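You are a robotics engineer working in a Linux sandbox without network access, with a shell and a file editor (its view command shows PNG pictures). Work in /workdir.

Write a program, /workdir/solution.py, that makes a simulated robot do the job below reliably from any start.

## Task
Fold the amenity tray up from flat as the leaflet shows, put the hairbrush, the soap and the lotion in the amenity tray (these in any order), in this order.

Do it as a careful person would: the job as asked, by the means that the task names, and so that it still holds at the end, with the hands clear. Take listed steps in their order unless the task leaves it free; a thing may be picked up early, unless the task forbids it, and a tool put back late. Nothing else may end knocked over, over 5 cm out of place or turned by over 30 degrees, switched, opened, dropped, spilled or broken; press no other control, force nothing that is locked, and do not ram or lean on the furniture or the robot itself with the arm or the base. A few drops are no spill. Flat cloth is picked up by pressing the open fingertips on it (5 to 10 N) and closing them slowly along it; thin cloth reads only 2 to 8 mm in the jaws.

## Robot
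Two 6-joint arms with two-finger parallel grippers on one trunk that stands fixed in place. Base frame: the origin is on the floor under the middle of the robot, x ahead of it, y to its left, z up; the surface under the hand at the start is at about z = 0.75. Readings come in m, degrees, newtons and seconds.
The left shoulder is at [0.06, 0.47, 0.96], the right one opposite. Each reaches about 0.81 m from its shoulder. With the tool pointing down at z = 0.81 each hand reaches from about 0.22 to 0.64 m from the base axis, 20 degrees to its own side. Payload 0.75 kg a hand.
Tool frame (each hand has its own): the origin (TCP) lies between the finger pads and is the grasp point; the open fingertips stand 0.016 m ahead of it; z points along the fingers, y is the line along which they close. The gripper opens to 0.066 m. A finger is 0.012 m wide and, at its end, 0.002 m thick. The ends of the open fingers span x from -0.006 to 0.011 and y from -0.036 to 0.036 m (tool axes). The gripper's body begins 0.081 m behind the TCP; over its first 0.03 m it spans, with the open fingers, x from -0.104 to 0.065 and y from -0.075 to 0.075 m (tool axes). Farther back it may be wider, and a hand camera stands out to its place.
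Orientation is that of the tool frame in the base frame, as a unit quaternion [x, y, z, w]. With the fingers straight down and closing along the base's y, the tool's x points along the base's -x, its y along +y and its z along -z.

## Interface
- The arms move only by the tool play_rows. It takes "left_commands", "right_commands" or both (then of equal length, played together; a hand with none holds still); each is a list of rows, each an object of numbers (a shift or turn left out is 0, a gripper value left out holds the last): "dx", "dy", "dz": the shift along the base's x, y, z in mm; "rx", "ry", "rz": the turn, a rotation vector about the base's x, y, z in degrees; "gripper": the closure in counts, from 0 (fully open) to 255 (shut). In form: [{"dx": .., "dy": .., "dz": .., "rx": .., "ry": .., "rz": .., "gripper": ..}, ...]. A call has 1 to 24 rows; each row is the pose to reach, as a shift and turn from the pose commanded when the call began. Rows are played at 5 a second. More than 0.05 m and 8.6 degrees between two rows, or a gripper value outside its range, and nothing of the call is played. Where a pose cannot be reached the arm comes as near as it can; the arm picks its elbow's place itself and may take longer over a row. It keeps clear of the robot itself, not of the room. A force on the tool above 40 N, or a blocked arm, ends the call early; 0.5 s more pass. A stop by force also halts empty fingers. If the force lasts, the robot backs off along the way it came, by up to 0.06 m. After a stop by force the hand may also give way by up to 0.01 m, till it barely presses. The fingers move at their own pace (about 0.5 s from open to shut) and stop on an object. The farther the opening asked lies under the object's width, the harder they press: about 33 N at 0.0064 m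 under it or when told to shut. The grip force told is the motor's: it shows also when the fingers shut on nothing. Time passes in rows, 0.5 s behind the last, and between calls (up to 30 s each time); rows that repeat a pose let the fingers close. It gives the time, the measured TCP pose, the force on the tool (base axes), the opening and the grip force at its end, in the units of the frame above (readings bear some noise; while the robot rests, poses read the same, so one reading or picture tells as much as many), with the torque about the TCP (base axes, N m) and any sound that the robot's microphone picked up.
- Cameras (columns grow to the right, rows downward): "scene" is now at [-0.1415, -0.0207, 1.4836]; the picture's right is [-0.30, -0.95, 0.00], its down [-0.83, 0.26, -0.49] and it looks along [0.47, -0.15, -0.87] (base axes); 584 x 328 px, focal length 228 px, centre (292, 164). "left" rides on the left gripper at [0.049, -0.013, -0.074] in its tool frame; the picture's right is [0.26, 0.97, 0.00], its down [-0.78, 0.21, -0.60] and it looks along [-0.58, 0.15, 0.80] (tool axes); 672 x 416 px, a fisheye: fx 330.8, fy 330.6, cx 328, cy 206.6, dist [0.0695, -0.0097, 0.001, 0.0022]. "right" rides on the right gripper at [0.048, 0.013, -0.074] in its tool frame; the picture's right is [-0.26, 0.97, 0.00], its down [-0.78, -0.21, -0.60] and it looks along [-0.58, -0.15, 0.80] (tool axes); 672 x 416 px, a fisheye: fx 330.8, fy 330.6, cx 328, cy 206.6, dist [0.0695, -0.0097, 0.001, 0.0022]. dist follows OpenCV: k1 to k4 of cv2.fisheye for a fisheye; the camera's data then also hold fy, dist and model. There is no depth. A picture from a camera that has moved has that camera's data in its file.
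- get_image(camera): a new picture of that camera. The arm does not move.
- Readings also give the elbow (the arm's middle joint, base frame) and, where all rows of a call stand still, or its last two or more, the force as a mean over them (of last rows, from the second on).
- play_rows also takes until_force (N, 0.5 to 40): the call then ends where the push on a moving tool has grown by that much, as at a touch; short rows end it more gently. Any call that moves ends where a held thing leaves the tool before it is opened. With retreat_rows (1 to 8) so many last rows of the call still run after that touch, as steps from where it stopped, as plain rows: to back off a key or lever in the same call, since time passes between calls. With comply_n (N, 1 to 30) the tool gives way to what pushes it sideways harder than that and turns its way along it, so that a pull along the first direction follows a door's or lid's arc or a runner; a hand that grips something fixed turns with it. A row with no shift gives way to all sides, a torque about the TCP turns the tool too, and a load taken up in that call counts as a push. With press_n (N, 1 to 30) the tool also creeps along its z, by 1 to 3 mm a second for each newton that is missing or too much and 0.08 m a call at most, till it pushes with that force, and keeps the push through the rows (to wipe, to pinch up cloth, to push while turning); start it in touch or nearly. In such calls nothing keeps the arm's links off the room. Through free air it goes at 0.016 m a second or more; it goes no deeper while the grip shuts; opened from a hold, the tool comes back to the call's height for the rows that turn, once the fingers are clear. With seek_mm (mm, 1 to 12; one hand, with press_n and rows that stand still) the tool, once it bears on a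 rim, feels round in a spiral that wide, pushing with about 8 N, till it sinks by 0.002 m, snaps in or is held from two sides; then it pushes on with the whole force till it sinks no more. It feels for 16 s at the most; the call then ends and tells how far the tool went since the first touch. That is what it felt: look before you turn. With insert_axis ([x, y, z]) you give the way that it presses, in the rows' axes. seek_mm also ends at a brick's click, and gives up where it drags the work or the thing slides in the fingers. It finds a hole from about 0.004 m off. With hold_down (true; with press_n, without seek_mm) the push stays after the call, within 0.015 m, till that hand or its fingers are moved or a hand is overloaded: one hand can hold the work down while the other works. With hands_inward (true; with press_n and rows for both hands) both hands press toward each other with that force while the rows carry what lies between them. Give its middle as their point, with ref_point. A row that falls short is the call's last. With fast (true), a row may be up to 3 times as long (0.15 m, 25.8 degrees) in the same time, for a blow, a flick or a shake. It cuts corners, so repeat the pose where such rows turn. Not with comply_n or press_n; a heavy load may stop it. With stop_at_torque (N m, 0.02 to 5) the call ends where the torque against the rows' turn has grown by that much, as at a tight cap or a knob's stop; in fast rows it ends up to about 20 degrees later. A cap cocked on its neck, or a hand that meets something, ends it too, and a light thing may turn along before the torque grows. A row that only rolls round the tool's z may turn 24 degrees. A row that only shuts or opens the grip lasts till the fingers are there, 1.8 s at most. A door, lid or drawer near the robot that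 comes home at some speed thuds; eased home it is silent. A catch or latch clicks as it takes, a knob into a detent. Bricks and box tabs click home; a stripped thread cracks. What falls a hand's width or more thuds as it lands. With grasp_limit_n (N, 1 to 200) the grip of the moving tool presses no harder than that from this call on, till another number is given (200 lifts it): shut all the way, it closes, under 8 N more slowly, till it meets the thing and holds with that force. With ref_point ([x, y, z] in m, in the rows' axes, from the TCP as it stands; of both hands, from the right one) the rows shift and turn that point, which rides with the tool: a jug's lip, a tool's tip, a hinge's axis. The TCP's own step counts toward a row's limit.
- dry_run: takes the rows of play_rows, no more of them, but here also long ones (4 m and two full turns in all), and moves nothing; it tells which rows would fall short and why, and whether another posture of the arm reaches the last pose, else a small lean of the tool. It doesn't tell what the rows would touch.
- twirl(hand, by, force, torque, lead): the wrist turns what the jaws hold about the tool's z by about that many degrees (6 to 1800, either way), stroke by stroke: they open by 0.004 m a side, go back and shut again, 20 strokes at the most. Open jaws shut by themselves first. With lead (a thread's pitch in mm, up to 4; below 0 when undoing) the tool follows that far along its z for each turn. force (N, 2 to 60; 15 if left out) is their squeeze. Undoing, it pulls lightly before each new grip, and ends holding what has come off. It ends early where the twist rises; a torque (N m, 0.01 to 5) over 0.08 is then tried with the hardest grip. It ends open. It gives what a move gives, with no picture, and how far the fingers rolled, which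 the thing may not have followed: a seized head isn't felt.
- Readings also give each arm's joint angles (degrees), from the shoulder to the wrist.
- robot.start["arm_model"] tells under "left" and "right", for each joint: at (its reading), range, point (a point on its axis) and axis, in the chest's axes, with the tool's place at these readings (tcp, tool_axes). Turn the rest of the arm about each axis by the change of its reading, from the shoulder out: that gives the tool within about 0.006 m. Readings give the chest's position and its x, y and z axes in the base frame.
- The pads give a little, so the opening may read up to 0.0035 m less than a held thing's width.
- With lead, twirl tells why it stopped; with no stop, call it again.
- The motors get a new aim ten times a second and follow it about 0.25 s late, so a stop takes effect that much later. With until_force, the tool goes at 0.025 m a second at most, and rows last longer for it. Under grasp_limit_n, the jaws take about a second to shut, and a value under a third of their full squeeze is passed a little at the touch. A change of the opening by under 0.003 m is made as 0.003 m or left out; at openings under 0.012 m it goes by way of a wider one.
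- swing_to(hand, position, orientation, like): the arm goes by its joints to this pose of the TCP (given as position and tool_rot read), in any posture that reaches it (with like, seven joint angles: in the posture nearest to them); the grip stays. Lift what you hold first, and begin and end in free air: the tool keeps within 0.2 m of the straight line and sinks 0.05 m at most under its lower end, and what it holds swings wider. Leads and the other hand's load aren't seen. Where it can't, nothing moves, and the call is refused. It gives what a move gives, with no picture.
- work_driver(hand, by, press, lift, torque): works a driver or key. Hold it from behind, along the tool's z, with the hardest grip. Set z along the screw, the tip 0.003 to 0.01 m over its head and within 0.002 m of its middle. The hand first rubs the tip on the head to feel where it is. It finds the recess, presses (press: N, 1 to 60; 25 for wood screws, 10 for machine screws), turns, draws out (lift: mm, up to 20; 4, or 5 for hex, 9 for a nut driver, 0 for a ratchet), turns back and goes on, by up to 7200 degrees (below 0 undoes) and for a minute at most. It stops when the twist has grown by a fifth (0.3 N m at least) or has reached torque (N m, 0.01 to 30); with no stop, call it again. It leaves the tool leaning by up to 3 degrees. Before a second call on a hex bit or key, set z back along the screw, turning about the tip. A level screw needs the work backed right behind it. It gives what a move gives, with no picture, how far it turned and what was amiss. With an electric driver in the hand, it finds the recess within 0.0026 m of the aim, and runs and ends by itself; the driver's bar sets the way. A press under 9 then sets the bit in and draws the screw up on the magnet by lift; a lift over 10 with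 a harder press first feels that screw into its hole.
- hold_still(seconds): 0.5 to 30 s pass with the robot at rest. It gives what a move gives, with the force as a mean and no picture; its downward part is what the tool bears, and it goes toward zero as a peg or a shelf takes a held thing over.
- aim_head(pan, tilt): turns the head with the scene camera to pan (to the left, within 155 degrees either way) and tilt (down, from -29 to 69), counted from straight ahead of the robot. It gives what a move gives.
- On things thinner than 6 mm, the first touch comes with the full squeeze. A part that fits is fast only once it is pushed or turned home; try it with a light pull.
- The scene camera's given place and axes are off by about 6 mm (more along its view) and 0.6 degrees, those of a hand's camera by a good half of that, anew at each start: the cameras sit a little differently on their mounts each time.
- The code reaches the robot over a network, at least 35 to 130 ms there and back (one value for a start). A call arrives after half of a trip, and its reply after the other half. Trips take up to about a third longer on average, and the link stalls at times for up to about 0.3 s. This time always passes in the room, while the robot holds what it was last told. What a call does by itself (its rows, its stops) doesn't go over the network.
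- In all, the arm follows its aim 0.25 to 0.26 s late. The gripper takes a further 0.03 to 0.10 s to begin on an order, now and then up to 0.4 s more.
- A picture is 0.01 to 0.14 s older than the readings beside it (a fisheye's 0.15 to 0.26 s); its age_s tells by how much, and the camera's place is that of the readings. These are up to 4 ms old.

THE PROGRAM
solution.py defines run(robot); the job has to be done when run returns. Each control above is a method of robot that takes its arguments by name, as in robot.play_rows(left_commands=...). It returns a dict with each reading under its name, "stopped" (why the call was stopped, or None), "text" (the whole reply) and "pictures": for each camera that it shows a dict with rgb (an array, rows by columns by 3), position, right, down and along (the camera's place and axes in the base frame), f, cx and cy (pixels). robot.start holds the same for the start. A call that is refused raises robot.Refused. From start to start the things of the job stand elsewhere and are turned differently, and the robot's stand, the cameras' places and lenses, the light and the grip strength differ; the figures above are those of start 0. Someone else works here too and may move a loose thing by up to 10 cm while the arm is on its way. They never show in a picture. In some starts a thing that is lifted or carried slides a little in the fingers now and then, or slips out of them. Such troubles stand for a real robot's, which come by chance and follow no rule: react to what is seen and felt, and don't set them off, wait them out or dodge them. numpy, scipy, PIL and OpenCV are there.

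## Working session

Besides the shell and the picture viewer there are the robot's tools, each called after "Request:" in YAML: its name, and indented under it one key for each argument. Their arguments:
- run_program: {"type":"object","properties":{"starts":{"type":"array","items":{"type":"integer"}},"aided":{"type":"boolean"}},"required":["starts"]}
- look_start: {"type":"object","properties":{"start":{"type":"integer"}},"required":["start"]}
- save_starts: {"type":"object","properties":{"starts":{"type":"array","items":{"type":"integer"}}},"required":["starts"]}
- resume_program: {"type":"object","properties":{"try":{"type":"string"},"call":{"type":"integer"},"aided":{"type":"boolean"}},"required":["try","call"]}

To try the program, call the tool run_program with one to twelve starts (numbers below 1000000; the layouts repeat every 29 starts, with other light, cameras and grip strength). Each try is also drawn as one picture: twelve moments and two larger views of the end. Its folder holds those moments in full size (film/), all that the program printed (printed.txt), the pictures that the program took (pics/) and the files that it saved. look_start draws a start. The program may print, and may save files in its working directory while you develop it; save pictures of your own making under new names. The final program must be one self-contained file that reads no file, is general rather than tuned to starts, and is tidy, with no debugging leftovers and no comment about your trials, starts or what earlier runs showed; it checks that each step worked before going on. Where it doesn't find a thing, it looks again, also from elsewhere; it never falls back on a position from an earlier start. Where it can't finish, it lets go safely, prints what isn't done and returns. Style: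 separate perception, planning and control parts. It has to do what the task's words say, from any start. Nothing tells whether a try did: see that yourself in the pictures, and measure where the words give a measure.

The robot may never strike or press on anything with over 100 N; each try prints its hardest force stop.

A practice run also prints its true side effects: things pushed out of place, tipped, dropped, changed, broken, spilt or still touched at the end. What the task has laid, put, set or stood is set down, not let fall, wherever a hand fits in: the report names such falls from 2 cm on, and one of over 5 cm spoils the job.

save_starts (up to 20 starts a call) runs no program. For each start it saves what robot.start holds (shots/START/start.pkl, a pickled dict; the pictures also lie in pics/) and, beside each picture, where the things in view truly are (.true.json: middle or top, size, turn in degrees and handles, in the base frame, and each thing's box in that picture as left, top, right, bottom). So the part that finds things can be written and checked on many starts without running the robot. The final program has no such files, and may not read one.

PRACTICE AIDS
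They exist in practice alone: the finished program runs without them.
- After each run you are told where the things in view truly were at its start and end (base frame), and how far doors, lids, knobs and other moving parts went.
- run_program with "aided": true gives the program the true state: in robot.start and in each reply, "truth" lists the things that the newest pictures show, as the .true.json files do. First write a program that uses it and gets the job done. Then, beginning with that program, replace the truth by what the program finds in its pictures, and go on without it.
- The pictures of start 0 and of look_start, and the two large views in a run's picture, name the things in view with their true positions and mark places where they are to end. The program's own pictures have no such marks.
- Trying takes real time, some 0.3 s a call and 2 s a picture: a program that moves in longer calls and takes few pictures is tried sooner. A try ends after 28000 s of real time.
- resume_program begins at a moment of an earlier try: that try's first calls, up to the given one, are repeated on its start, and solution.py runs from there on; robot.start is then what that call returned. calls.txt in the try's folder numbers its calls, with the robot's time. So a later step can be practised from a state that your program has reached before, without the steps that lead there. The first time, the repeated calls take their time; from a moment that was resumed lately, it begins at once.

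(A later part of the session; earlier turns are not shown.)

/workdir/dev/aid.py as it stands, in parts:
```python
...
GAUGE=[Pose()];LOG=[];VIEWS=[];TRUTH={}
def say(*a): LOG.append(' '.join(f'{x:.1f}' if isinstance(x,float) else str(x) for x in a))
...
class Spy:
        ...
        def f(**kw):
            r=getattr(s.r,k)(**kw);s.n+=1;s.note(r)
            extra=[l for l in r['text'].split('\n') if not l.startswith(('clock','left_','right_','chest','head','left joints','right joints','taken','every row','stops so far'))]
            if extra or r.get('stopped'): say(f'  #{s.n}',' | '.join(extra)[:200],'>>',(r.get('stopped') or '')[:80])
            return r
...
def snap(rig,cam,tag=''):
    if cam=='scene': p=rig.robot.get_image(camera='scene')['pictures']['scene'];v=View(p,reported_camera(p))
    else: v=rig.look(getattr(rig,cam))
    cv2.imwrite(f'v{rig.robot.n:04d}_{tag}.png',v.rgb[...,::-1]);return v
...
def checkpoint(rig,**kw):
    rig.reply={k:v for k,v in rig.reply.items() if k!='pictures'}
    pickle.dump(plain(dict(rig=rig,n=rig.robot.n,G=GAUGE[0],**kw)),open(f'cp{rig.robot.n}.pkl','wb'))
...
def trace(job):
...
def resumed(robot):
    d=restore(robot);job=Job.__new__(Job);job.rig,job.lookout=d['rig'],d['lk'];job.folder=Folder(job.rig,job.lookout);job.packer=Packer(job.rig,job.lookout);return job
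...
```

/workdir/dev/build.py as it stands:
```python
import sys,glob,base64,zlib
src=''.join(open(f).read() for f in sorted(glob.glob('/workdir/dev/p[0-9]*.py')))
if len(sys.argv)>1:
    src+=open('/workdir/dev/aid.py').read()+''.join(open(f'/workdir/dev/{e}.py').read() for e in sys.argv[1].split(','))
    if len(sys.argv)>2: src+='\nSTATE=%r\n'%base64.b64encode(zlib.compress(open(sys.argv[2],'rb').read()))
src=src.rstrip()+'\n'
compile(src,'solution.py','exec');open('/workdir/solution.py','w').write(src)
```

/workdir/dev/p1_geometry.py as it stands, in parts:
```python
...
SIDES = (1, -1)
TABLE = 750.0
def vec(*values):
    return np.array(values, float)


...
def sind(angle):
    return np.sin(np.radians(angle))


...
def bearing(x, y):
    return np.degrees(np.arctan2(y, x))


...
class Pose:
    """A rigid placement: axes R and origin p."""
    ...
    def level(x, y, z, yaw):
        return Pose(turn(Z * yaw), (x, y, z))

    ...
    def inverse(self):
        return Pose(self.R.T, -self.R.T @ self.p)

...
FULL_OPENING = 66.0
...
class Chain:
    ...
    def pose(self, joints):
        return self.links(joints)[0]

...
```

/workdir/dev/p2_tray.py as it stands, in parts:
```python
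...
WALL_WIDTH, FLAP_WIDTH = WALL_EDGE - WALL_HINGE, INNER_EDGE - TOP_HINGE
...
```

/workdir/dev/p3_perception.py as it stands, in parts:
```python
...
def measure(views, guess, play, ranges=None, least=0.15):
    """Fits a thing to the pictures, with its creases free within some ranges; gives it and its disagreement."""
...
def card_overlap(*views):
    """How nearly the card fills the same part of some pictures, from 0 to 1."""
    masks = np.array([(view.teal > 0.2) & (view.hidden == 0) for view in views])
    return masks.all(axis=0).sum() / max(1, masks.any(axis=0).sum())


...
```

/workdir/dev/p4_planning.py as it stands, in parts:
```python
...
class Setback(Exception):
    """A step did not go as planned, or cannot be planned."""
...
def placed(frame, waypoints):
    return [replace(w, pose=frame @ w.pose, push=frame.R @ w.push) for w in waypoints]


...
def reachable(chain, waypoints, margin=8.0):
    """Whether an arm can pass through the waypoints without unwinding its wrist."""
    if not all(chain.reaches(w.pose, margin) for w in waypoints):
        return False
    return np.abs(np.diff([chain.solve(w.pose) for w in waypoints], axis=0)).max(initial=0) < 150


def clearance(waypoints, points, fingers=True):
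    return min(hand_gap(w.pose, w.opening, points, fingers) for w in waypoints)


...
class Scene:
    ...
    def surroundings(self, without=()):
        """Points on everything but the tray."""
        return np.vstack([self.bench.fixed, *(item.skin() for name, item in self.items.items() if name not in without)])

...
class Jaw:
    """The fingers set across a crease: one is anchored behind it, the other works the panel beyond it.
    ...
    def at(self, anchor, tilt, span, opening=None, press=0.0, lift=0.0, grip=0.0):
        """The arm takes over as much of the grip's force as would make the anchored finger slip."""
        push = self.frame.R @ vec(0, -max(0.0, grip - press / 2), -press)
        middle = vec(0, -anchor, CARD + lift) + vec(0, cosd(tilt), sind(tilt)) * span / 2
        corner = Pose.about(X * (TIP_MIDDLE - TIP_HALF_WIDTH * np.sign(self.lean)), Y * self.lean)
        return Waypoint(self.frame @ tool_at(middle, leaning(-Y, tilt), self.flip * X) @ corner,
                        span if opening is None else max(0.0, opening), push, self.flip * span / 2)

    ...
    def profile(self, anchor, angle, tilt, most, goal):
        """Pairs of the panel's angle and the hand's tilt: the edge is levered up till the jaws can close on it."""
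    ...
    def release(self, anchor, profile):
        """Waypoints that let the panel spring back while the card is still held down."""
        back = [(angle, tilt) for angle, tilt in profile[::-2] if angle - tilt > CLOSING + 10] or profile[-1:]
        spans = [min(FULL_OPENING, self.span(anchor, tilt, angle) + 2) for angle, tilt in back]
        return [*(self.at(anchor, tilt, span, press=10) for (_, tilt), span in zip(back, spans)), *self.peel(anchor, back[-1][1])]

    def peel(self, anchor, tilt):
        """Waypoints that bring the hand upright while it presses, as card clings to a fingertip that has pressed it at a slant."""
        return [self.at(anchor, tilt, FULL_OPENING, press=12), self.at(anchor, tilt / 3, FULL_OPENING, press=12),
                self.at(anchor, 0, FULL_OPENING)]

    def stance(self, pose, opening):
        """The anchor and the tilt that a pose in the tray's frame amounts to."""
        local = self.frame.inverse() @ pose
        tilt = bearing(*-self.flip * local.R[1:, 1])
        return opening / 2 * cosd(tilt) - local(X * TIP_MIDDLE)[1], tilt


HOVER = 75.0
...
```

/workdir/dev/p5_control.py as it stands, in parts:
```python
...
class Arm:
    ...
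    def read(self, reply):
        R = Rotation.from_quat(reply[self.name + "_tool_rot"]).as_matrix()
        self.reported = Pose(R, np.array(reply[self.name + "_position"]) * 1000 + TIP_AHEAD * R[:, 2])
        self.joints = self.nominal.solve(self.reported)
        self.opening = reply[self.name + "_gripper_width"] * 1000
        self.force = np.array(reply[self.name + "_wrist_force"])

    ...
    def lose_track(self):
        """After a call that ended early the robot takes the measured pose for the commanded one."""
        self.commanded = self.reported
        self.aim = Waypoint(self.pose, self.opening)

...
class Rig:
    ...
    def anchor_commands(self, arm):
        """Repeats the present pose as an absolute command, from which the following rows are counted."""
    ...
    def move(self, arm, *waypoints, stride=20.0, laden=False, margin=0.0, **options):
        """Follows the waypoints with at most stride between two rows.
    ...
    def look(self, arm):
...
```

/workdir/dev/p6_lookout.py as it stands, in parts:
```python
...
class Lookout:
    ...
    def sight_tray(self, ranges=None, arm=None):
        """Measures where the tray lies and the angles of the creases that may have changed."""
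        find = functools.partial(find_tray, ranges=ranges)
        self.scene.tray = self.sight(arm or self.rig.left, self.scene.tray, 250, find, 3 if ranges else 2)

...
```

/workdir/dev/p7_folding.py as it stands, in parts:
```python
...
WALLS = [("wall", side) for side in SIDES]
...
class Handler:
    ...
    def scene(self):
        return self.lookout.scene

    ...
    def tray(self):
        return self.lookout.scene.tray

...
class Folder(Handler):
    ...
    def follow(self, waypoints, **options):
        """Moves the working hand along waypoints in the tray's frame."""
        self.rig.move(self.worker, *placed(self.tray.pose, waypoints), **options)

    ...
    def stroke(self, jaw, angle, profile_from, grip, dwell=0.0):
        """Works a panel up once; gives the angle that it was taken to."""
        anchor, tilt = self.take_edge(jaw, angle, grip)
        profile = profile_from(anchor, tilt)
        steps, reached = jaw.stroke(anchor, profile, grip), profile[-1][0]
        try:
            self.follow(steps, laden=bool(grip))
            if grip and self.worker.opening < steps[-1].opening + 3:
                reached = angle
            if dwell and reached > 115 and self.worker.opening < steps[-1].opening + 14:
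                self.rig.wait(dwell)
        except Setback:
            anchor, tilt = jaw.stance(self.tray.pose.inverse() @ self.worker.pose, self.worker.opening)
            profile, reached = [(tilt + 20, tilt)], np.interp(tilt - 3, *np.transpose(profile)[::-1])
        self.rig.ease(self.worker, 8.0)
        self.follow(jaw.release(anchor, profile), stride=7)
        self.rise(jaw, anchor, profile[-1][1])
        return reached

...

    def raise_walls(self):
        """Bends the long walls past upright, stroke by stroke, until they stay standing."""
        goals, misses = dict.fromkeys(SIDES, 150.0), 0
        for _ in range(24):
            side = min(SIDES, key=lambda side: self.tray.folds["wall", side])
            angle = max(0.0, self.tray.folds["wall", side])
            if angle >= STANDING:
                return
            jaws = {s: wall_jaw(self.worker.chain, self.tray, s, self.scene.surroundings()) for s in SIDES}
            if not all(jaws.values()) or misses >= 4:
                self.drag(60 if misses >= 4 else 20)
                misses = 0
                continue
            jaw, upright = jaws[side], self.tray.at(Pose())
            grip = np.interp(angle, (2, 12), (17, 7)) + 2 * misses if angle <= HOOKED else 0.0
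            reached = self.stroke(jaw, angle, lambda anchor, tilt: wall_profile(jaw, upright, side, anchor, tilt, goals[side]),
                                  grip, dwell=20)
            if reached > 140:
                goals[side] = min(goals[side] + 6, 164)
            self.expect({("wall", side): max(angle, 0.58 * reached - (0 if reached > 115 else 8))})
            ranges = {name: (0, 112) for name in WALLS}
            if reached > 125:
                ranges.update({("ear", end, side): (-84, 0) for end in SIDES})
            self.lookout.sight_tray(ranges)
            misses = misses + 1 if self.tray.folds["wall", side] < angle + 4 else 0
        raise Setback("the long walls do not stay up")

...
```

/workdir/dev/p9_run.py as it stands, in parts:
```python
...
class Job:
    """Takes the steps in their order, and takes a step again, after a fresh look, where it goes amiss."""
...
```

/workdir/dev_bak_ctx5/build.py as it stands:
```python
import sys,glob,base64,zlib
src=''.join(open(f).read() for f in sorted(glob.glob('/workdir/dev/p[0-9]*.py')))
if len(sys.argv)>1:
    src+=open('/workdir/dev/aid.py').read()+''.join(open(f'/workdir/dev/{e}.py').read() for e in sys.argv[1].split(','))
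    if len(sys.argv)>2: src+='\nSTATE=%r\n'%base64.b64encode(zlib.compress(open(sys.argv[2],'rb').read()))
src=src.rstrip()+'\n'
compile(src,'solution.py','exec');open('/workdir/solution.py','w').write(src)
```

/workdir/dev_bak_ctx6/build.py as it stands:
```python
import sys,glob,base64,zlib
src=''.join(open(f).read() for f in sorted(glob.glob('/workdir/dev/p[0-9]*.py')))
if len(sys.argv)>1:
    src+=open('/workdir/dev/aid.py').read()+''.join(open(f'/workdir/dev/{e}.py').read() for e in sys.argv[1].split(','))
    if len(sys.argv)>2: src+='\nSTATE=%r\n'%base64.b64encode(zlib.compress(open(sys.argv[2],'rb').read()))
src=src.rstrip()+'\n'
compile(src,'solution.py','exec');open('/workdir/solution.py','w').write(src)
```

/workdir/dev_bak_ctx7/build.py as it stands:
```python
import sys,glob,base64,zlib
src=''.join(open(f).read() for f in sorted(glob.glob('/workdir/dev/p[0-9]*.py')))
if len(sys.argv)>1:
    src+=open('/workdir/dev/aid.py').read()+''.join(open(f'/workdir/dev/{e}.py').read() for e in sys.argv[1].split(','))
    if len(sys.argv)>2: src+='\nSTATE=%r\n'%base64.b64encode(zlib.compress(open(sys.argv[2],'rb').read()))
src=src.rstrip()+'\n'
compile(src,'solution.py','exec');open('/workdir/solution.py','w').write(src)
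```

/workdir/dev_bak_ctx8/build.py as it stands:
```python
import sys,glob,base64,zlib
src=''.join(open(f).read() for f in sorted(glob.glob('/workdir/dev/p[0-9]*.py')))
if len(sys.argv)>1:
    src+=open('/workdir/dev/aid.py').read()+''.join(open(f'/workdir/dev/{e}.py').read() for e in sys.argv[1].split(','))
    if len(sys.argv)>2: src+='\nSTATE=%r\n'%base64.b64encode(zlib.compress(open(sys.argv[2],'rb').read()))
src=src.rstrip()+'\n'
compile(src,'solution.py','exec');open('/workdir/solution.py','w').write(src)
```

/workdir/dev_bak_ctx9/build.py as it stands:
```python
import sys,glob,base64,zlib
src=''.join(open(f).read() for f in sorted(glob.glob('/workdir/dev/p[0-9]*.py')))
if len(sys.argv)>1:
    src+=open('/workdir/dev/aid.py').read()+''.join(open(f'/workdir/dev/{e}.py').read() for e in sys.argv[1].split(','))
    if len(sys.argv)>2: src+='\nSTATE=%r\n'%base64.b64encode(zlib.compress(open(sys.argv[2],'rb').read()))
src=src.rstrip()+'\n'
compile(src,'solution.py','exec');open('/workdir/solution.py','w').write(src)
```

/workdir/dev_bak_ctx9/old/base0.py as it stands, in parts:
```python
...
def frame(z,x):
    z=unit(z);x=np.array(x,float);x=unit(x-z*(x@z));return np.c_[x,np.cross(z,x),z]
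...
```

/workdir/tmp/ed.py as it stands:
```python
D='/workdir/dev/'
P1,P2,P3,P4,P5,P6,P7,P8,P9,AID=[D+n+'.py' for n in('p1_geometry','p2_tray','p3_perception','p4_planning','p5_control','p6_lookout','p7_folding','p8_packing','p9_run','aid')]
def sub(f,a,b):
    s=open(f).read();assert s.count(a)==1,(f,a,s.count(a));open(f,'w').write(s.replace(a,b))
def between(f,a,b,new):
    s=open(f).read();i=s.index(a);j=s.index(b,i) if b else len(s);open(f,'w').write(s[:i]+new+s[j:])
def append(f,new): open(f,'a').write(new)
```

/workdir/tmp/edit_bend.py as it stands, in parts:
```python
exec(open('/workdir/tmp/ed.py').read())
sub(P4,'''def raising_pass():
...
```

```bash
cd /workdir; cat > tmp/iou2.py <<'E'
import cv2,numpy as np,glob,json,sys
def teal(f):
    s=cv2.GaussianBlur(cv2.imread(f)[...,::-1].astype(np.float32),(0,0),0.7)+6
    return np.log((s[...,1]+s[...,2])/(2*s[...,0]))
F=[f for f in sorted(glob.glob(sys.argv[1]+'/pics/*_left.png')) if int(sys.argv[2])<=int(f.split('/')[-1][:3])<=int(sys.argv[3])]
T=[teal(f) for f in F]
for i in range(1,len(F)):
    a,b=T[i-1]>0.2,T[i]>0.2;j=json.load(open(F[i][:-3]+'json'))
    print(F[i][-12:-9],np.round(np.array(j['position'])*1000),b.sum()//1000,round((a&b).sum()/max(1,(a|b).sum()),2),end=' | ' if i%3 else '\n')
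E
python3 tmp/iou2.py runs/096_start251 70 230; echo; sed -n 74,190p runs/096_start251/calls.txt | awk '{printf "%s %s %s; ",$1,$2,substr($4,1,1)}'
```

```text
111 [428. 277. 979.] 99 0.45 | 114 [339. 108. 969.] 126 0.45 | 118 [362. 294. 915.] 119 0.38
129 [365. 294. 852.] 157 0.62 | 132 [365. 293. 918.] 120 0.63 | 135 [423. 281. 979.] 103 0.53
139 [335. 112. 969.] 122 0.43 | 142 [288. 259. 934.] 86 0.43 | 145 [516. 207. 915.] 88 0.28
157 [514. 206. 852.] 140 0.61 | 160 [514. 207. 916.] 87 0.61 | 163 [428. 279. 978.] 103 0.34
166 [341. 109. 969.] 126 0.46 | 170 [293. 256. 933.] 94 0.46 | 173 [512. 207. 916.] 92 0.31
185 [512. 208. 855.] 131 0.64 | 188 [510. 209. 916.] 131 0.96 | 194 [511. 208. 852.] 133 0.95
197 [511. 208. 917.] 131 0.95 | 202 [512. 208. 854.] 131 0.95 | 206 [510. 210. 917.] 131 0.95
211 [511. 208. 852.] 133 0.94 | 214 [510. 209. 916.] 131 0.94 | 223 [424. 280. 977.] 124 0.91
226 [337. 110. 968.] 157 0.73 | 230 [289. 256. 933.] 138 0.76 | 
74 163.8 h; 75 163.9 g; 76 167.0 p; 77 168.1 h; 78 168.1 g; 79 183.6 p; 80 184.7 h; 81 184.7 g; 82 186.4 p; 83 188.1 p; 84 190.3 p; 85 191.9 p; 86 194.3 p; 87 195.3 h; 88 195.4 g; 89 199.6 p; 90 200.7 h; 91 200.8 g; 92 206.2 p; 93 207.2 h; 94 207.3 g; 95 209.0 p; 96 212.0 p; 97 213.1 p; 98 214.4 p; 99 217.6 p; 100 218.3 p; 101 220.5 p; 102 221.3 p; 103 222.3 h; 104 222.4 g; 105 223.8 p; 106 224.8 h; 107 224.9 g; 108 226.7 p; 109 227.7 h; 110 227.8 g; 111 232.0 p; 112 233.1 h; 113 233.1 g; 114 235.5 p; 115 236.6 h; 116 236.6 g; 117 242.4 p; 118 243.5 h; 119 243.6 g; 120 245.3 p; 121 248.3 p; 122 249.4 p; 123 250.7 p; 124 254.0 p; 125 254.8 p; 126 256.9 p; 127 257.7 p; 128 258.7 h; 129 258.8 g; 130 260.2 p; 131 261.2 h; 132 261.3 g; 133 262.9 p; 134 263.9 h; 135 264.0 g; 136 268.2 p; 137 269.3 h; 138 269.3 g; 139 271.7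 p; 140 272.8 h; 141 272.8 g; 142 278.8 p; 143 279.9 h; 144 279.9 g; 145 281.7 p; 146 284.6 p; 147 285.8 p; 148 286.6 p; 149 292.0 p; 150 293.5 p; 151 294.8 p; 152 298.8 p; 153 299.6 p; 154 300.6 h; 155 300.7 g; 156 302.1 p; 157 303.1 h; 158 303.2 g; 159 308.6 p; 160 310.5 p; 161 311.3 p; 162 312.4 h; 163 312.4 g; 164 313.8 p; 165 314.8 h; 166 314.9 g; 167 320.3 p; 168 322.4 p; 169 323.2 p; 170 324.3 h; 171 324.3 g; 172 325.7 p; 173 326.7 h; 174 326.8 g; 175 332.2 p; 176 334.2 p; 177 334.9 p; 178 336.0 h; 179 336.0 g; 180 337.4 p; 181 338.4 h; 182 338.5 g; 183 343.9 p; 184 345.9 p; 185 346.6 p; 186 347.6 p; 187 350.4 p; 188 352.2 p; 189 353.2 h; 190 353.3 g; 
```

```bash
cd /workdir; cat > dev/e9.py <<'E'
def experiment(robot):
    job=Job(robot);trace(job);job.measure();checkpoint(job.rig,lk=job.lookout)
E
python3 dev/build.py e9; python3 - <<'E'
import cv2,numpy as np
d='/workdir/runs/096_start251/pics/'
ims=[cv2.resize(cv2.imread(d+f'{n}_left.png'),None,fx=.75,fy=.75) for n in (157,173,185,188)]
cv2.imwrite('/workdir/tmp/m.png',np.vstack([np.hstack(ims[:2]),np.hstack(ims[2:])]))
E
grep -n -i "finger" dev/p1_geometry.py | head -20; sed -n '/^def finger_pieces/,/^def /p' dev/p1_geometry.py; grep -n -A6 "^FINGER" dev/p1_geometry.py | head -30
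```

```text
142:    """An arm's kinematics. Poses are those of the tool's axes at the fingertips."""
160:        """The fingertips' pose, and each joint's axis and a point on it."""
239:# A finger in the fingertips' frame; its y counts from half the opening.
241:FINGER_EDGES = [((8.1, 2.05, 0), (16.4, 19.55, -40.5), 0.08, 0.9),
244:FINGER_SECTIONS = [(0, -1.7, 8.1, 0, 2), (-40, -16, 16.4, 4, 19.5), (-52, -21, 19.5, 4, 22),
253:def finger_pieces(opening):
254:    """The corners of the convex pieces that make up both fingers."""
256:             for z, x0, x1, y0, y1 in FINGER_SECTIONS]
271:FINGER_FACES = faces_of(finger_pieces(0)[:len(FINGER_SECTIONS) - 1])
275:def hand_gap(pose, opening, points, fingers=True):
281:    return min(gap, gap_to(FINGER_FACES, local)) if fingers else gap
285:    return pose(np.vstack([BODY_SKIN, *finger_pieces(opening)]))
def finger_pieces(opening):
    """The corners of the convex pieces that make up both fingers."""
    rings = [box_corners((x0, x1), (y0 + opening / 2, y1 + opening / 2), (z,))
             for z, x0, x1, y0, y1 in FINGER_SECTIONS]
    return [np.vstack(pair) * (1, side, 1) for side in SIDES for pair in zip(rings, rings[1:])]


def faces_of(pieces):
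241:FINGER_EDGES = [((8.1, 2.05, 0), (16.4, 19.55, -40.5), 0.08, 0.9),
242-                ((8.1, 0.05, 0), (-1.7, 0.05, 0), 0.25, 0.75),
243-                ((-1.7, 0.05, 0), (-21.6, 5.6, -55.5), 0.05, 0.95)]
244:FINGER_SECTIONS = [(0, -1.7, 8.1, 0, 2), (-40, -16, 16.4, 4, 19.5), (-52, -21, 19.5, 4, 22),
245-                   (-62, -24, 30, 2, 22), (-74, -27, 31, 2, 22), (-96, -22, 22, 2, 22)]
246-# The rail, the motor, the hand camera, a bracket and the wrist.
247-HAND_BODY = [box_corners((-22, 22), (-76, 76), (-122, -96)), box_corners((-40, 30), (-22, 22), (-150, -96)),
248-             box_corners((22, 65), (-26, 26), (-112, -85)), box_corners((-115, -40), (-26, 26), (-158, -112)),
249-             box_corners((-35, 35), (-35, 35), (-250, -150))]
250-PLATFORM_FRONT, PLATFORM_TOP = 188.0, 835.0
--
271:FINGER_FACES = faces_of(finger_pieces(0)[:len(FINGER_SECTIONS) - 1])
272-BODY_SKIN = np.vstack([box_skin(piece[0], piece[-1], 22) for piece in HAND_BODY])
273-
274-
275-def hand_gap(pose, opening, points, fingers=True):
276-    """The clearance between a hand and some points."""
277-    local = pose.inverse()(points)
```

View /workdir/tmp/m.png

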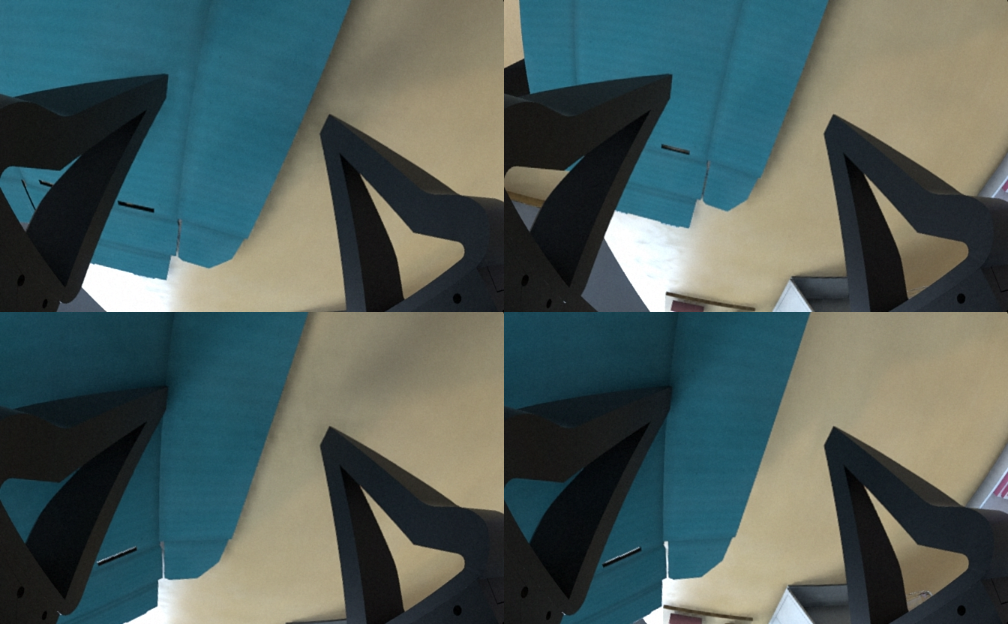

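Request:
run_program:
  starts: [251]
  aided: true

```text
start 251: the program ran to its end; ended at 169 s after 78 calls; force stops 0; side effects: none; picture: runs/097_start251/film.png
truly, at the start (base frame, m): amenity tray middle [0.511, 0.139, 0.751], turned 82.0 degrees; hairbrush middle [0.459, -0.382, 0.768], turned -11.0 degrees; amenity tray inside top [0.507, 0.14, 0.753], turned 82.0 degrees; soap middle [0.435, -0.293, 0.769], turned -11.0 degrees; lotion middle [0.523, -0.311, 0.795], turned -11.0 degrees; toiletries board middle [0.468, -0.335, 0.754], turned -11.0 degrees; amenity tray left inner wall middle [0.488, -0.036, 0.751], turned to -0.0 degrees (shut 90.0, open 0.0); amenity tray left back ear middle [0.414, 0.031, 0.751], turned to 0.0 degrees (shut 90.0, open 0.0); folding leaflet middle [0.695, -0.34, 0.883], turned -90.0 degrees; amenity tray back wall middle [0.429, 0.15, 0.751], turned to -0.0 degrees (shut 90.0, open 0.0); amenity tray left wall top middle [0.492, -0.009, 0.751], turned to -0.0 degrees (shut 90.0, open 0.0); amenity tray left outer wall middle [0.495, 0.018, 0.751], turned to 0.0 degrees (shut 90.0, open 0.0); amenity tray left front ear middle [0.576, 0.009, 0.751], turned to -0.0 degrees (shut 90.0, open 0.0); amenity tray right back ear middle [0.446, 0.27, 0.751], turned to -0.0 degrees (shut 90.0, open 0.0); amenity tray right outer wall middle [0.527, 0.261, 0.751], turned to 0.0 degrees (shut 90.0, open 0.0); amenity tray front wall middle [0.594, 0.129, 0.751], turned to -0.0 degrees (shut 90.0, open 0.0)
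truly, at the end (base frame, m): amenity tray middle [0.511, 0.139, 0.751], turned 82.0 degrees; hairbrush middle [0.459, -0.382, 0.768], turned -11.0 degrees; amenity tray inside top [0.507, 0.14, 0.753], turned 82.0 degrees; soap middle [0.435, -0.293, 0.769], turned -11.0 degrees; lotion middle [0.523, -0.311, 0.795], turned -11.0 degrees; teaspoon middle [0.385, -0.66, 0.757], turned -82.0 degrees; toiletries board middle [0.468, -0.335, 0.754], turned -11.0 degrees; amenity tray right back ear middle [0.446, 0.27, 0.751], turned to -0.0 degrees (shut 90.0, open 0.0); surface spray bottle trigger middle [0.62, -0.645, 0.93], turned to -0.0 degrees (shut 0.0, open 20.0); amenity tray right inner wall middle [0.534, 0.315, 0.751], turned to -0.0 degrees (shut 90.0, open 0.0); amenity tray right wall top middle [0.531, 0.288, 0.751], turned to -0.0 degrees (shut 90.0, open 0.0); amenity tray right outer wall middle [0.527, 0.261, 0.751], turned to 0.0 degrees (shut 90.0, open 0.0); coaster middle [0.385, -0.795, 0.753], turned -90.0 degrees
truly, parts that move: amenity tray left inner wall turns from 90 (shut) to 0 (open) degrees: -0 at the start, -0 to -0 on the way, -0 at the end; amenity tray left back ear turns from 90 (shut) to 0 (open) degrees: 0 at the start, 0 to 0 on the way, 0 at the end; amenity tray back wall turns from 90 (shut) to 0 (open) degrees: -0 at the start, -0 to -0 on the way, -0 at the end; amenity tray left wall top turns from 90 (shut) to 0 (open) degrees: -0 at the start, -0 to -0 on the way, -0 at the end; amenity tray left outer wall turns from 90 (shut) to 0 (open) degrees: 0 at the start, 0 to 0 on the way, 0 at the end; amenity tray left front ear turns from 90 (shut) to 0 (open) degrees: -0 at the start, -0 to -0 on the way, -0 at the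 end; amenity tray right back ear turns from 90 (shut) to 0 (open) degrees: -0 at the start, -0 to -0 on the way, -0 at the end; amenity tray right outer wall turns from 90 (shut) to 0 (open) degrees: 0 at the start, 0 to 0 on the way, 0 at the end
```

```bash
cd /workdir; cat > dev/e7.py <<'E'
def experiment(robot):
    job=resumed(robot);robot.n=158;lk=job.lookout;rig=job.rig;f=job.folder;arm=rig.left
    rig.reply=robot.start
    for a in rig.arms: a.read(robot.start);a.lose_track();a.accepted=a.commanded,a.aim;a.adrift=True
    rig.anchor_commands(arm)
    A=0.;best=None
    snap(rig,'left','s');t=TRUTH['amenity tray'];c=GAUGE[0](np.array(t['centre'])*1000)
    for flip in SIDES:
        F=arm.pose@Jaw(Pose(),flip,WALL_WIDTH).at(A,0,66,lift=HOVER).pose.inverse();say(flip,F.p,F.inverse()(c))
        d=np.linalg.norm((F.p-c)[:2])
        if best is None or d<best[0]: best=d,Jaw(Pose.level(*F.p[:2],TABLE,F.yaw),flip,WALL_WIDTH)
    jaw=best[1]
    def see(tag):
        snap(rig,'left',tag.replace(' ','_'));t=TRUTH.get('amenity tray');i=jaw.frame.inverse()
        say(tag,'tip',i(arm.pose((3.2,jaw.flip*arm.opening/2,0))),'w',arm.opening,'F',i.R@arm.force,t and (i(GAUGE[0](np.array(t['centre'])*1000)),t.get('tilt')),TRUTH.get('amenity tray front wall',{}).get('now'))
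    def go(tilt,lean=0,span=66,**k):
        rig.move(arm,replace(jaw,lean=lean).at(A,tilt,span,**k),stride=7);see(f't{tilt} l{lean} s{span} '+''.join(f'{a}{b}' for a,b in k.items()))
    see('start')
    def up(): go(0,lift=40);return TRUTH['amenity tray']['centre'][2]<0.756
    def hard(): go(44,lift=30);go(44,press=24);go(22,press=24);go(0,press=24)
    def lean(s): go(40,lift=30);go(40,press=14);go(30,s*15,press=14);go(10,s*15,press=14);go(0,0,press=6)
    def pin():
        go(0,span=25,lift=30);go(0,span=25,press=8)
        for tilt,span in ((-12,25),(-20,25)):
            w=jaw.at(A,tilt,span,lift=-span*sind(tilt),press=20);rig.move(arm,replace(w,aside=-w.aside),stride=5);see(f'pin{tilt}')
        go(0,span=25,lift=20)
    for m in (hard,lambda:lean(1),lambda:lean(-1),pin):
        try:
            m()
            if up(): return
        except Setback as e: say(e)
E
python3 dev/build.py e7 $(ls runs/097_start251/cp*.pkl | tail -1)
```

```text
(no output)
```

Request:
resume_program:
  try: "096_start251"
  call: 158
  aided: true

```text
start 251: the program ran to its end; ended at 324 s after 20 calls; force stops 0; side effects: none; picture: runs/098_start251/film.png
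truly, at the start (base frame, m): amenity tray middle [0.511, 0.139, 0.751], turned 82.0 degrees; hairbrush middle [0.459, -0.382, 0.768], turned -11.0 degrees; amenity tray inside top [0.507, 0.14, 0.753], turned 82.0 degrees; soap middle [0.435, -0.293, 0.769], turned -11.0 degrees; lotion middle [0.523, -0.311, 0.795], turned -11.0 degrees; toiletries board middle [0.468, -0.335, 0.754], turned -11.0 degrees; amenity tray left inner wall middle [0.488, -0.036, 0.751], turned to -0.0 degrees (shut 90.0, open 0.0); amenity tray left back ear middle [0.414, 0.031, 0.751], turned to 0.0 degrees (shut 90.0, open 0.0); folding leaflet middle [0.695, -0.34, 0.883], turned -90.0 degrees; amenity tray back wall middle [0.429, 0.15, 0.751], turned to -0.0 degrees (shut 90.0, open 0.0); amenity tray left wall top middle [0.492, -0.009, 0.751], turned to -0.0 degrees (shut 90.0, open 0.0); amenity tray left outer wall middle [0.495, 0.018, 0.751], turned to 0.0 degrees (shut 90.0, open 0.0); amenity tray left front ear middle [0.576, 0.009, 0.751], turned to -0.0 degrees (shut 90.0, open 0.0); amenity tray right back ear middle [0.446, 0.27, 0.751], turned to -0.0 degrees (shut 90.0, open 0.0); amenity tray right outer wall middle [0.527, 0.261, 0.751], turned to 0.0 degrees (shut 90.0, open 0.0); amenity tray front wall middle [0.594, 0.129, 0.751], turned to -0.0 degrees (shut 90.0, open 0.0)
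truly, at the end (base frame, m): amenity tray middle [0.424, 0.181, 0.751], turned 81.0 degrees; hairbrush middle [0.459, -0.382, 0.768], turned -11.0 degrees; amenity tray inside top [0.42, 0.181, 0.753], turned 81.0 degrees; soap middle [0.435, -0.293, 0.769], turned -11.0 degrees; lotion middle [0.523, -0.311, 0.795], turned -11.0 degrees; amenity tray front wall middle [0.504, 0.167, 0.761], turned to 22.5 degrees (shut 90.0, open 0.0); amenity tray left front ear middle [0.483, 0.049, 0.76], turned to 0.0 degrees (shut 90.0, open 0.0); amenity tray right front ear middle [0.523, 0.286, 0.76], turned to 0.1 degrees (shut 90.0, open 0.0); amenity tray left outer wall middle [0.404, 0.06, 0.752], turned to 1.0 degrees (shut 90.0, open 0.0); amenity tray right outer wall middle [0.444, 0.301, 0.752], turned to 1.0 degrees (shut 90.0, open 0.0); left desk drawer middle [0.516, 0.185, 0.628], slid to 0.0 (shut 0.0, open 0.36); amenity tray left wall top middle [0.399, 0.033, 0.752], turned to -0.0 degrees (shut 90.0, open 0.0); amenity tray back wall middle [0.342, 0.194, 0.756], turned to 11.5 degrees (shut 90.0, open 0.0); amenity tray right wall top middle [0.449, 0.328, 0.752], turned to -0.0 degrees (shut 90.0, open 0.0); amenity tray left inner wall middle [0.395, 0.006, 0.753], turned to -0.0 degrees (shut 90.0, open 0.0); amenity tray right inner wall middle [0.453, 0.355, 0.753], turned to -0.0 degrees (shut 90.0, open 0.0)
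truly, parts that move: amenity tray left inner wall turns from 90 (shut) to 0 (open) degrees: -0 at the start, -0 to -0 on the way, -0 at the end; amenity tray left back ear turns from 90 (shut) to 0 (open) degrees: 0 at the start, 0 to 0 on the way, 0 at the end; amenity tray back wall turns from 90 (shut) to 0 (open) degrees: -0 at the start, -0 to 11.5 on the way, 11.5 at the end; amenity tray left wall top turns from 90 (shut) to 0 (open) degrees: -0 at the start, -0 to -0 on the way, -0 at the end; amenity tray left outer wall turns from 90 (shut) to 0 (open) degrees: 0 at the start, 0 to 4.2 on the way, 1 at the end; amenity tray left front ear turns from 90 (shut) to 0 (open) degrees: -0 at the start, -0 to -0 on the way, 0 at the end; amenity tray right back ear turns from 90 (shut) to 0 (open) degrees: -0 at the start, -0 to -0 on the way, 0 at the end; amenity tray right outer wall turns from 90 (shut) to 0 (open) degrees: 0 at the start, 0 to 4.3 on the way, 1 at the end
```

```bash
cd /workdir; cut -c1-220 runs/098_start251/log.txt
```

```text
1 [550.3 163.8 750. ] [ -0.  110.7 116.2]
-1 [485.1 173.8 749.9] [  0.  -44.7 116.2]
start tip [-0.2  0.  78.2] w 66.1 F [ 0.6  1.4 -3.2] (array([ -0.4, -44.9, 116. ]), 42) 26.3
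t44 l0 s66 lift30 tip [-1.3 -0.2 32.6] w 66.1 F [-0.3  1.1  1.3] (array([ -2.1, -59.4,  29. ]), 2) 26.3
t44 l0 s66 press24 tip [-0.6 -1.9  3.7] w 63.5 F [ -5.3 -10.   29.4] (array([ -1.8, -61.4,   2. ]), 0) 26.3
t22 l0 s66 press24 tip [-0.7 -1.3  3.1] w 64.6 F [-1.5 -4.6 26.8] (array([ -2.1, -59.4,  14. ]), 13) 25.9
t0 l0 s66 press24 tip [-0.7 -1.2  2.7] w 66.1 F [-2.8 -5.3 24.5] (array([ -1.9, -60.4,   9. ]), 7) 22.6
t0 l0 s66 lift40 tip [ 0.2 -0.  43. ] w 66.1 F [ 0.  -0.2 -2.8] (array([ -2.6, -62.5,   1. ]), 0) 22.5
calls 178 real 29.5
```

```bash
cd /workdir; sed -i 's/for m in (hard,lambda:lean(1),lambda:lean(-1),pin):/for m in (lambda:lean(1),lambda:lean(-1),pin,hard):/' dev/e7.py; python3 dev/build.py e7 $(ls runs/097_start251/cp*.pkl | tail -1)
```

```text
(no output)
```

Request:
resume_program:
  try: "096_start251"
  call: 158
  aided: true

```text
start 251: the program ran to its end; ended at 323 s after 23 calls; force stops 0; side effects: none; picture: runs/099_start251/film.png
truly, at the start (base frame, m): amenity tray middle [0.511, 0.139, 0.751], turned 82.0 degrees; hairbrush middle [0.459, -0.382, 0.768], turned -11.0 degrees; amenity tray inside top [0.507, 0.14, 0.753], turned 82.0 degrees; soap middle [0.435, -0.293, 0.769], turned -11.0 degrees; lotion middle [0.523, -0.311, 0.795], turned -11.0 degrees; toiletries board middle [0.468, -0.335, 0.754], turned -11.0 degrees; amenity tray left inner wall middle [0.488, -0.036, 0.751], turned to -0.0 degrees (shut 90.0, open 0.0); amenity tray left back ear middle [0.414, 0.031, 0.751], turned to 0.0 degrees (shut 90.0, open 0.0); folding leaflet middle [0.695, -0.34, 0.883], turned -90.0 degrees; amenity tray back wall middle [0.429, 0.15, 0.751], turned to -0.0 degrees (shut 90.0, open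 0.0); amenity tray left wall top middle [0.492, -0.009, 0.751], turned to -0.0 degrees (shut 90.0, open 0.0); amenity tray left outer wall middle [0.495, 0.018, 0.751], turned to 0.0 degrees (shut 90.0, open 0.0); amenity tray left front ear middle [0.576, 0.009, 0.751], turned to -0.0 degrees (shut 90.0, open 0.0); amenity tray right back ear middle [0.446, 0.27, 0.751], turned to -0.0 degrees (shut 90.0, open 0.0); amenity tray right outer wall middle [0.527, 0.261, 0.751], turned to 0.0 degrees (shut 90.0, open 0.0); amenity tray front wall middle [0.594, 0.129, 0.751], turned to -0.0 degrees (shut 90.0, open 0.0)
truly, at the end (base frame, m): amenity tray middle [0.427, 0.178, 0.751], turned 82.0 degrees; hairbrush middle [0.459, -0.382, 0.768], turned -11.0 degrees; amenity tray inside top [0.423, 0.179, 0.753], turned 82.0 degrees; soap middle [0.435, -0.293, 0.769], turned -11.0 degrees; lotion middle [0.523, -0.311, 0.795], turned -11.0 degrees; amenity tray front wall middle [0.507, 0.167, 0.762], turned to 25.6 degrees (shut 90.0, open 0.0); amenity tray left front ear middle [0.489, 0.048, 0.761], turned to 0.0 degrees (shut 90.0, open 0.0); amenity tray right front ear middle [0.522, 0.287, 0.761], turned to 0.0 degrees (shut 90.0, open 0.0); amenity tray left outer wall middle [0.41, 0.057, 0.752], turned to 0.6 degrees (shut 90.0, open 0.0); amenity tray right outer wall middle [0.443, 0.3, 0.752], turned to 0.6 degrees (shut 90.0, open 0.0); amenity tray left wall top middle [0.407, 0.03, 0.752], turned to -0.0 degrees (shut 90.0, open 0.0); left desk drawer middle [0.516, 0.185, 0.628], slid to 0.0 (shut 0.0, open 0.36); amenity tray back wall middle [0.345, 0.189, 0.756], turned to 11.4 degrees (shut 90.0, open 0.0); amenity tray left inner wall middle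 [0.403, 0.003, 0.752], turned to -0.0 degrees (shut 90.0, open 0.0); amenity tray right inner wall middle [0.45, 0.353, 0.752], turned to -0.0 degrees (shut 90.0, open 0.0); amenity tray left back ear middle [0.33, 0.069, 0.756], turned to -0.0 degrees (shut 90.0, open 0.0)
truly, parts that move: amenity tray left inner wall turns from 90 (shut) to 0 (open) degrees: -0 at the start, -0 to -0 on the way, -0 at the end; amenity tray left back ear turns from 90 (shut) to 0 (open) degrees: 0 at the start, 0 to 0 on the way, -0 at the end; amenity tray back wall turns from 90 (shut) to 0 (open) degrees: -0 at the start, -0 to 11.5 on the way, 11.4 at the end; amenity tray left wall top turns from 90 (shut) to 0 (open) degrees: -0 at the start, -0 to -0 on the way, -0 at the end; amenity tray left outer wall turns from 90 (shut) to 0 (open) degrees: 0 at the start, 0 to 0.8 on the way, 0.6 at the end; amenity tray left front ear turns from 90 (shut) to 0 (open) degrees: -0 at the start, -0 to -0 on the way, 0 at the end; amenity tray right back ear turns from 90 (shut) to 0 (open) degrees: -0 at the start, -0 to -0 on the way, -0 at the end; amenity tray right outer wall turns from 90 (shut) to 0 (open) degrees: 0 at the start, 0 to 0.8 on the way, 0.6 at the end
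```

```bash
cd /workdir; cut -c1-220 $(ls -d runs/*_start251 | tail -1)/log.txt
```

```text
1 [550.3 164.  750.3] [ -0.3 110.7 115.9]
-1 [485.1 174.  750.2] [  0.3 -44.7 115.9]
start tip [-0.2  0.  78.6] w 66.1 F [ 0.8  2.  -1.2] (array([ -0.1, -44.9, 116. ]), 42) 26.3
t40 l0 s66 lift30 tip [-0.8 -0.5 31.1] w 66.1 F [ 2.4  2.7 -1.3] (array([ -0.6, -60.2,  31. ]), 3) 26.3
t40 l0 s66 press14 tip [-1.2 -1.2  3.7] w 64.6 F [-4.5 -7.6 19.3] (array([ -1.6, -60.4,   4. ]), 2) 26.3
t30 l15 s66 press14 tip [-0.3 -0.6  4.3] w 65.0 F [-1.5 -2.5 13.1] (array([  0.2, -59.1,   2. ]), 0) 26.1
t10 l15 s66 press14 tip [-0.3 -0.2  4.6] w 65.5 F [-2.2 -3.8 13.5] (array([  0.2, -59.1,   2. ]), 0) 25.8
t0 l0 s66 press6 tip [-0.3 -0.5  3.1] w 66.1 F [-1.1 -6.   6.2] (array([  0.2, -59.1,   2. ]), 0) 25.6
t0 l0 s66 lift40 tip [ 0.3  0.1 42.7] w 66.1 F [ 0.1 -0.4 -2.4] (array([  0.2, -59.1,   1. ]), 0) 25.6
calls 181 real 33.7
```

```bash
cd /workdir; cat > tmp/edit_cling2.py <<'E'
exec(open('/workdir/tmp/ed.py').read())
between(P4,'''    def peel(self, anchor, tilt):''','''    def stance(self''','''    def peel(self, anchor, tilt, press=14.0, rock=0.0):
        """Waypoints that bring the hand upright while it presses, as card clings to a fingertip that has pressed it at a slant.

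        Rocking the fingertip onto a corner meanwhile frees it even where it has slid into the crease.
        """
        rocked = replace(self, lean=self.lean + rock)
        return [self.at(anchor, tilt, FULL_OPENING, press=press),
                *(rocked.at(anchor, share * tilt, FULL_OPENING, press=press) for share in (0.75, 0.3)),
                self.at(anchor, 0, FULL_OPENING)]

    def ways_off(self, anchor, profile, chain, tray, surroundings):
        """The release after a stroke, then ways to lay down card that has come along on the finger and to peel it off."""
        yield self.release(anchor, profile)
        tilt = profile[-1][1]
        for press, rock in ((14, 15), (14, -15), (24, 0), (22, 10), (22, -10), (28, 0)):
            way = [self.at(anchor, tilt, FULL_OPENING, lift=30), *self.peel(anchor, tilt, press, rock)]
            keys = placed(tray.pose, way)
            if reachable(chain, keys, 2.0) and clearance(keys, surroundings) > 6:
                yield way

''')
between(P7,'''        self.follow(jaw.release(anchor, profile), stride=7)''','''    def raise_walls''','''        self.leave_card(jaw, anchor, profile)
        return reached

    def leave_card(self, jaw, anchor, profile):
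        """Takes the hand off the card after a stroke, and checks in pictures from two heights that the card stays behind."""
        for way in jaw.ways_off(anchor, profile, self.worker.chain, self.tray, self.scene.surroundings()):
            with contextlib.suppress(Setback):
                self.follow(way, stride=7)
            views = []
            for lift in (10.0, HOVER):
                self.follow([jaw.at(anchor, 0, FULL_OPENING, lift=lift)])
                views.append(self.rig.look(self.worker))
            if card_overlap(*views) < 0.9:
                return
        raise Setback("the card clings to a finger")

''')
E
python3 tmp/edit_cling2.py; cat > dev/e7.py <<'E'
def experiment(robot):
    job=resumed(robot);robot.n=151;lk=job.lookout;rig=job.rig;f=job.folder;arm=rig.left
    rig.reply=robot.start
    for a in rig.arms: a.read(robot.start);a.lose_track();a.accepted=a.commanded,a.aim;a.adrift=True
    rig.anchor_commands(arm)
    F=Pose.level(485.1,174.,TABLE,-9.);F=Pose.level(485.1,174,TABLE,bearing(*(vec(550.3,164)-vec(485.1,174)))-90)
    lk.scene.tray=lk.scene.tray.at(Pose.level(*F((0,-59,0))[:2],TABLE,82.))
    jaw=Jaw(lk.scene.tray.pose.inverse()@F,-1,WALL_WIDTH)
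    anchor,tilt=jaw.stance(f.tray.pose.inverse()@arm.pose,arm.opening);say(anchor,tilt,arm.opening)
    trace(job)
    f.leave_card(jaw,anchor,[(tilt+20,tilt)]);lk.sight_tray({name:(0,112) for name in WALLS})
E
python3 dev/build.py e7 $(ls runs/097_start251/cp*.pkl | tail -1)
```

```text
(no output)
```

Request:
resume_program:
  try: "096_start251"
  call: 151
  aided: true

```text
start 251: the program ran to its end; ended at 328 s after 25 calls; force stops 0; side effects: none; picture: runs/100_start251/film.png
truly, at the start (base frame, m): amenity tray middle [0.511, 0.139, 0.751], turned 82.0 degrees; hairbrush middle [0.459, -0.382, 0.768], turned -11.0 degrees; amenity tray inside top [0.507, 0.14, 0.753], turned 82.0 degrees; soap middle [0.435, -0.293, 0.769], turned -11.0 degrees; lotion middle [0.523, -0.311, 0.795], turned -11.0 degrees; toiletries board middle [0.468, -0.335, 0.754], turned -11.0 degrees; amenity tray left inner wall middle [0.488, -0.036, 0.751], turned to -0.0 degrees (shut 90.0, open 0.0); amenity tray left back ear middle [0.414, 0.031, 0.751], turned to 0.0 degrees (shut 90.0, open 0.0); folding leaflet middle [0.695, -0.34, 0.883], turned -90.0 degrees; amenity tray back wall middle [0.429, 0.15, 0.751], turned to -0.0 degrees (shut 90.0, open 0.0); amenity tray left wall top middle [0.492, -0.009, 0.751], turned to -0.0 degrees (shut 90.0, open 0.0); amenity tray left outer wall middle [0.495, 0.018, 0.751], turned to 0.0 degrees (shut 90.0, open 0.0); amenity tray left front ear middle [0.576, 0.009, 0.751], turned to -0.0 degrees (shut 90.0, open 0.0); amenity tray right back ear middle [0.446, 0.27, 0.751], turned to -0.0 degrees (shut 90.0, open 0.0); amenity tray right outer wall middle [0.527, 0.261, 0.751], turned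 to 0.0 degrees (shut 90.0, open 0.0); amenity tray front wall middle [0.594, 0.129, 0.751], turned to -0.0 degrees (shut 90.0, open 0.0)
truly, at the end (base frame, m): amenity tray middle [0.43, 0.177, 0.751], turned 83.0 degrees; hairbrush middle [0.459, -0.382, 0.768], turned -11.0 degrees; amenity tray inside top [0.426, 0.178, 0.753], turned 83.0 degrees; soap middle [0.435, -0.293, 0.769], turned -11.0 degrees; lotion middle [0.523, -0.311, 0.795], turned -11.0 degrees; amenity tray back wall middle [0.348, 0.188, 0.756], turned to 11.5 degrees (shut 90.0, open 0.0); amenity tray right back ear middle [0.364, 0.307, 0.756], turned to 0.1 degrees (shut 90.0, open 0.0); amenity tray right outer wall middle [0.445, 0.299, 0.752], turned to 0.7 degrees (shut 90.0, open 0.0); amenity tray right wall top middle [0.449, 0.326, 0.752], turned to -0.0 degrees (shut 90.0, open 0.0); amenity tray right inner wall middle [0.452, 0.353, 0.752], turned to -0.0 degrees (shut 90.0, open 0.0); amenity tray left back ear middle [0.334, 0.068, 0.756], turned to 0.0 degrees (shut 90.0, open 0.0); amenity tray front wall middle [0.51, 0.167, 0.762], turned to 25.9 degrees (shut 90.0, open 0.0); amenity tray right front ear middle [0.524, 0.287, 0.761], turned to -0.0 degrees (shut 90.0, open 0.0); amenity tray left outer wall middle [0.414, 0.056, 0.752], turned to 0.6 degrees (shut 90.0, open 0.0); amenity tray left wall top middle [0.411, 0.029, 0.752], turned to -0.0 degrees (shut 90.0, open 0.0); amenity tray left front ear middle [0.493, 0.048, 0.761], turned to 0.1 degrees (shut 90.0, open 0.0)
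truly, parts that move: amenity tray left inner wall turns from 90 (shut) to 0 (open) degrees: -0 at the start, -0 to -0 on the way, -0 at the end; amenity tray left back ear turns from 90 (shut) to 0 (open) degrees: 0 at the start, 0 to 0 on the way, 0 at the end; amenity tray back wall turns from 90 (shut) to 0 (open) degrees: -0 at the start, -0 to 11.5 on the way, 11.5 at the end; amenity tray left wall top turns from 90 (shut) to 0 (open) degrees: -0 at the start, -0 to -0 on the way, -0 at the end; amenity tray left outer wall turns from 90 (shut) to 0 (open) degrees: 0 at the start, 0 to 1.2 on the way, 0.6 at the end; amenity tray left front ear turns from 90 (shut) to 0 (open) degrees: -0 at the start, -0 to 0.1 on the way, 0.1 at the end; amenity tray right back ear turns from 90 (shut) to 0 (open) degrees: -0 at the start, -0 to 0.1 on the way, 0.1 at the end; amenity tray right outer wall turns from 90 (shut) to 0 (open) degrees: 0 at the start, 0 to 1.2 on the way, 0.7 at the end
```

```bash
cd /workdir; cut -c1-220 $(ls -d runs/*_start251 | tail -1)/log.txt
```

```text
-2.1 45.8 45.5
  #159 overlap 0.97 43
  #167 overlap 0.77 0
#176 sight 0.000 err [-0.7  0.2] -0.0 T [429.2 182.3 83.2] W 12,26 |  W 12,24
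calls 176 real 48.5
```

```bash
cd /workdir; python3 dev/build.py; cp solution.py solution_v101.py; grep -c "" solution.py
```

```text
2426
```

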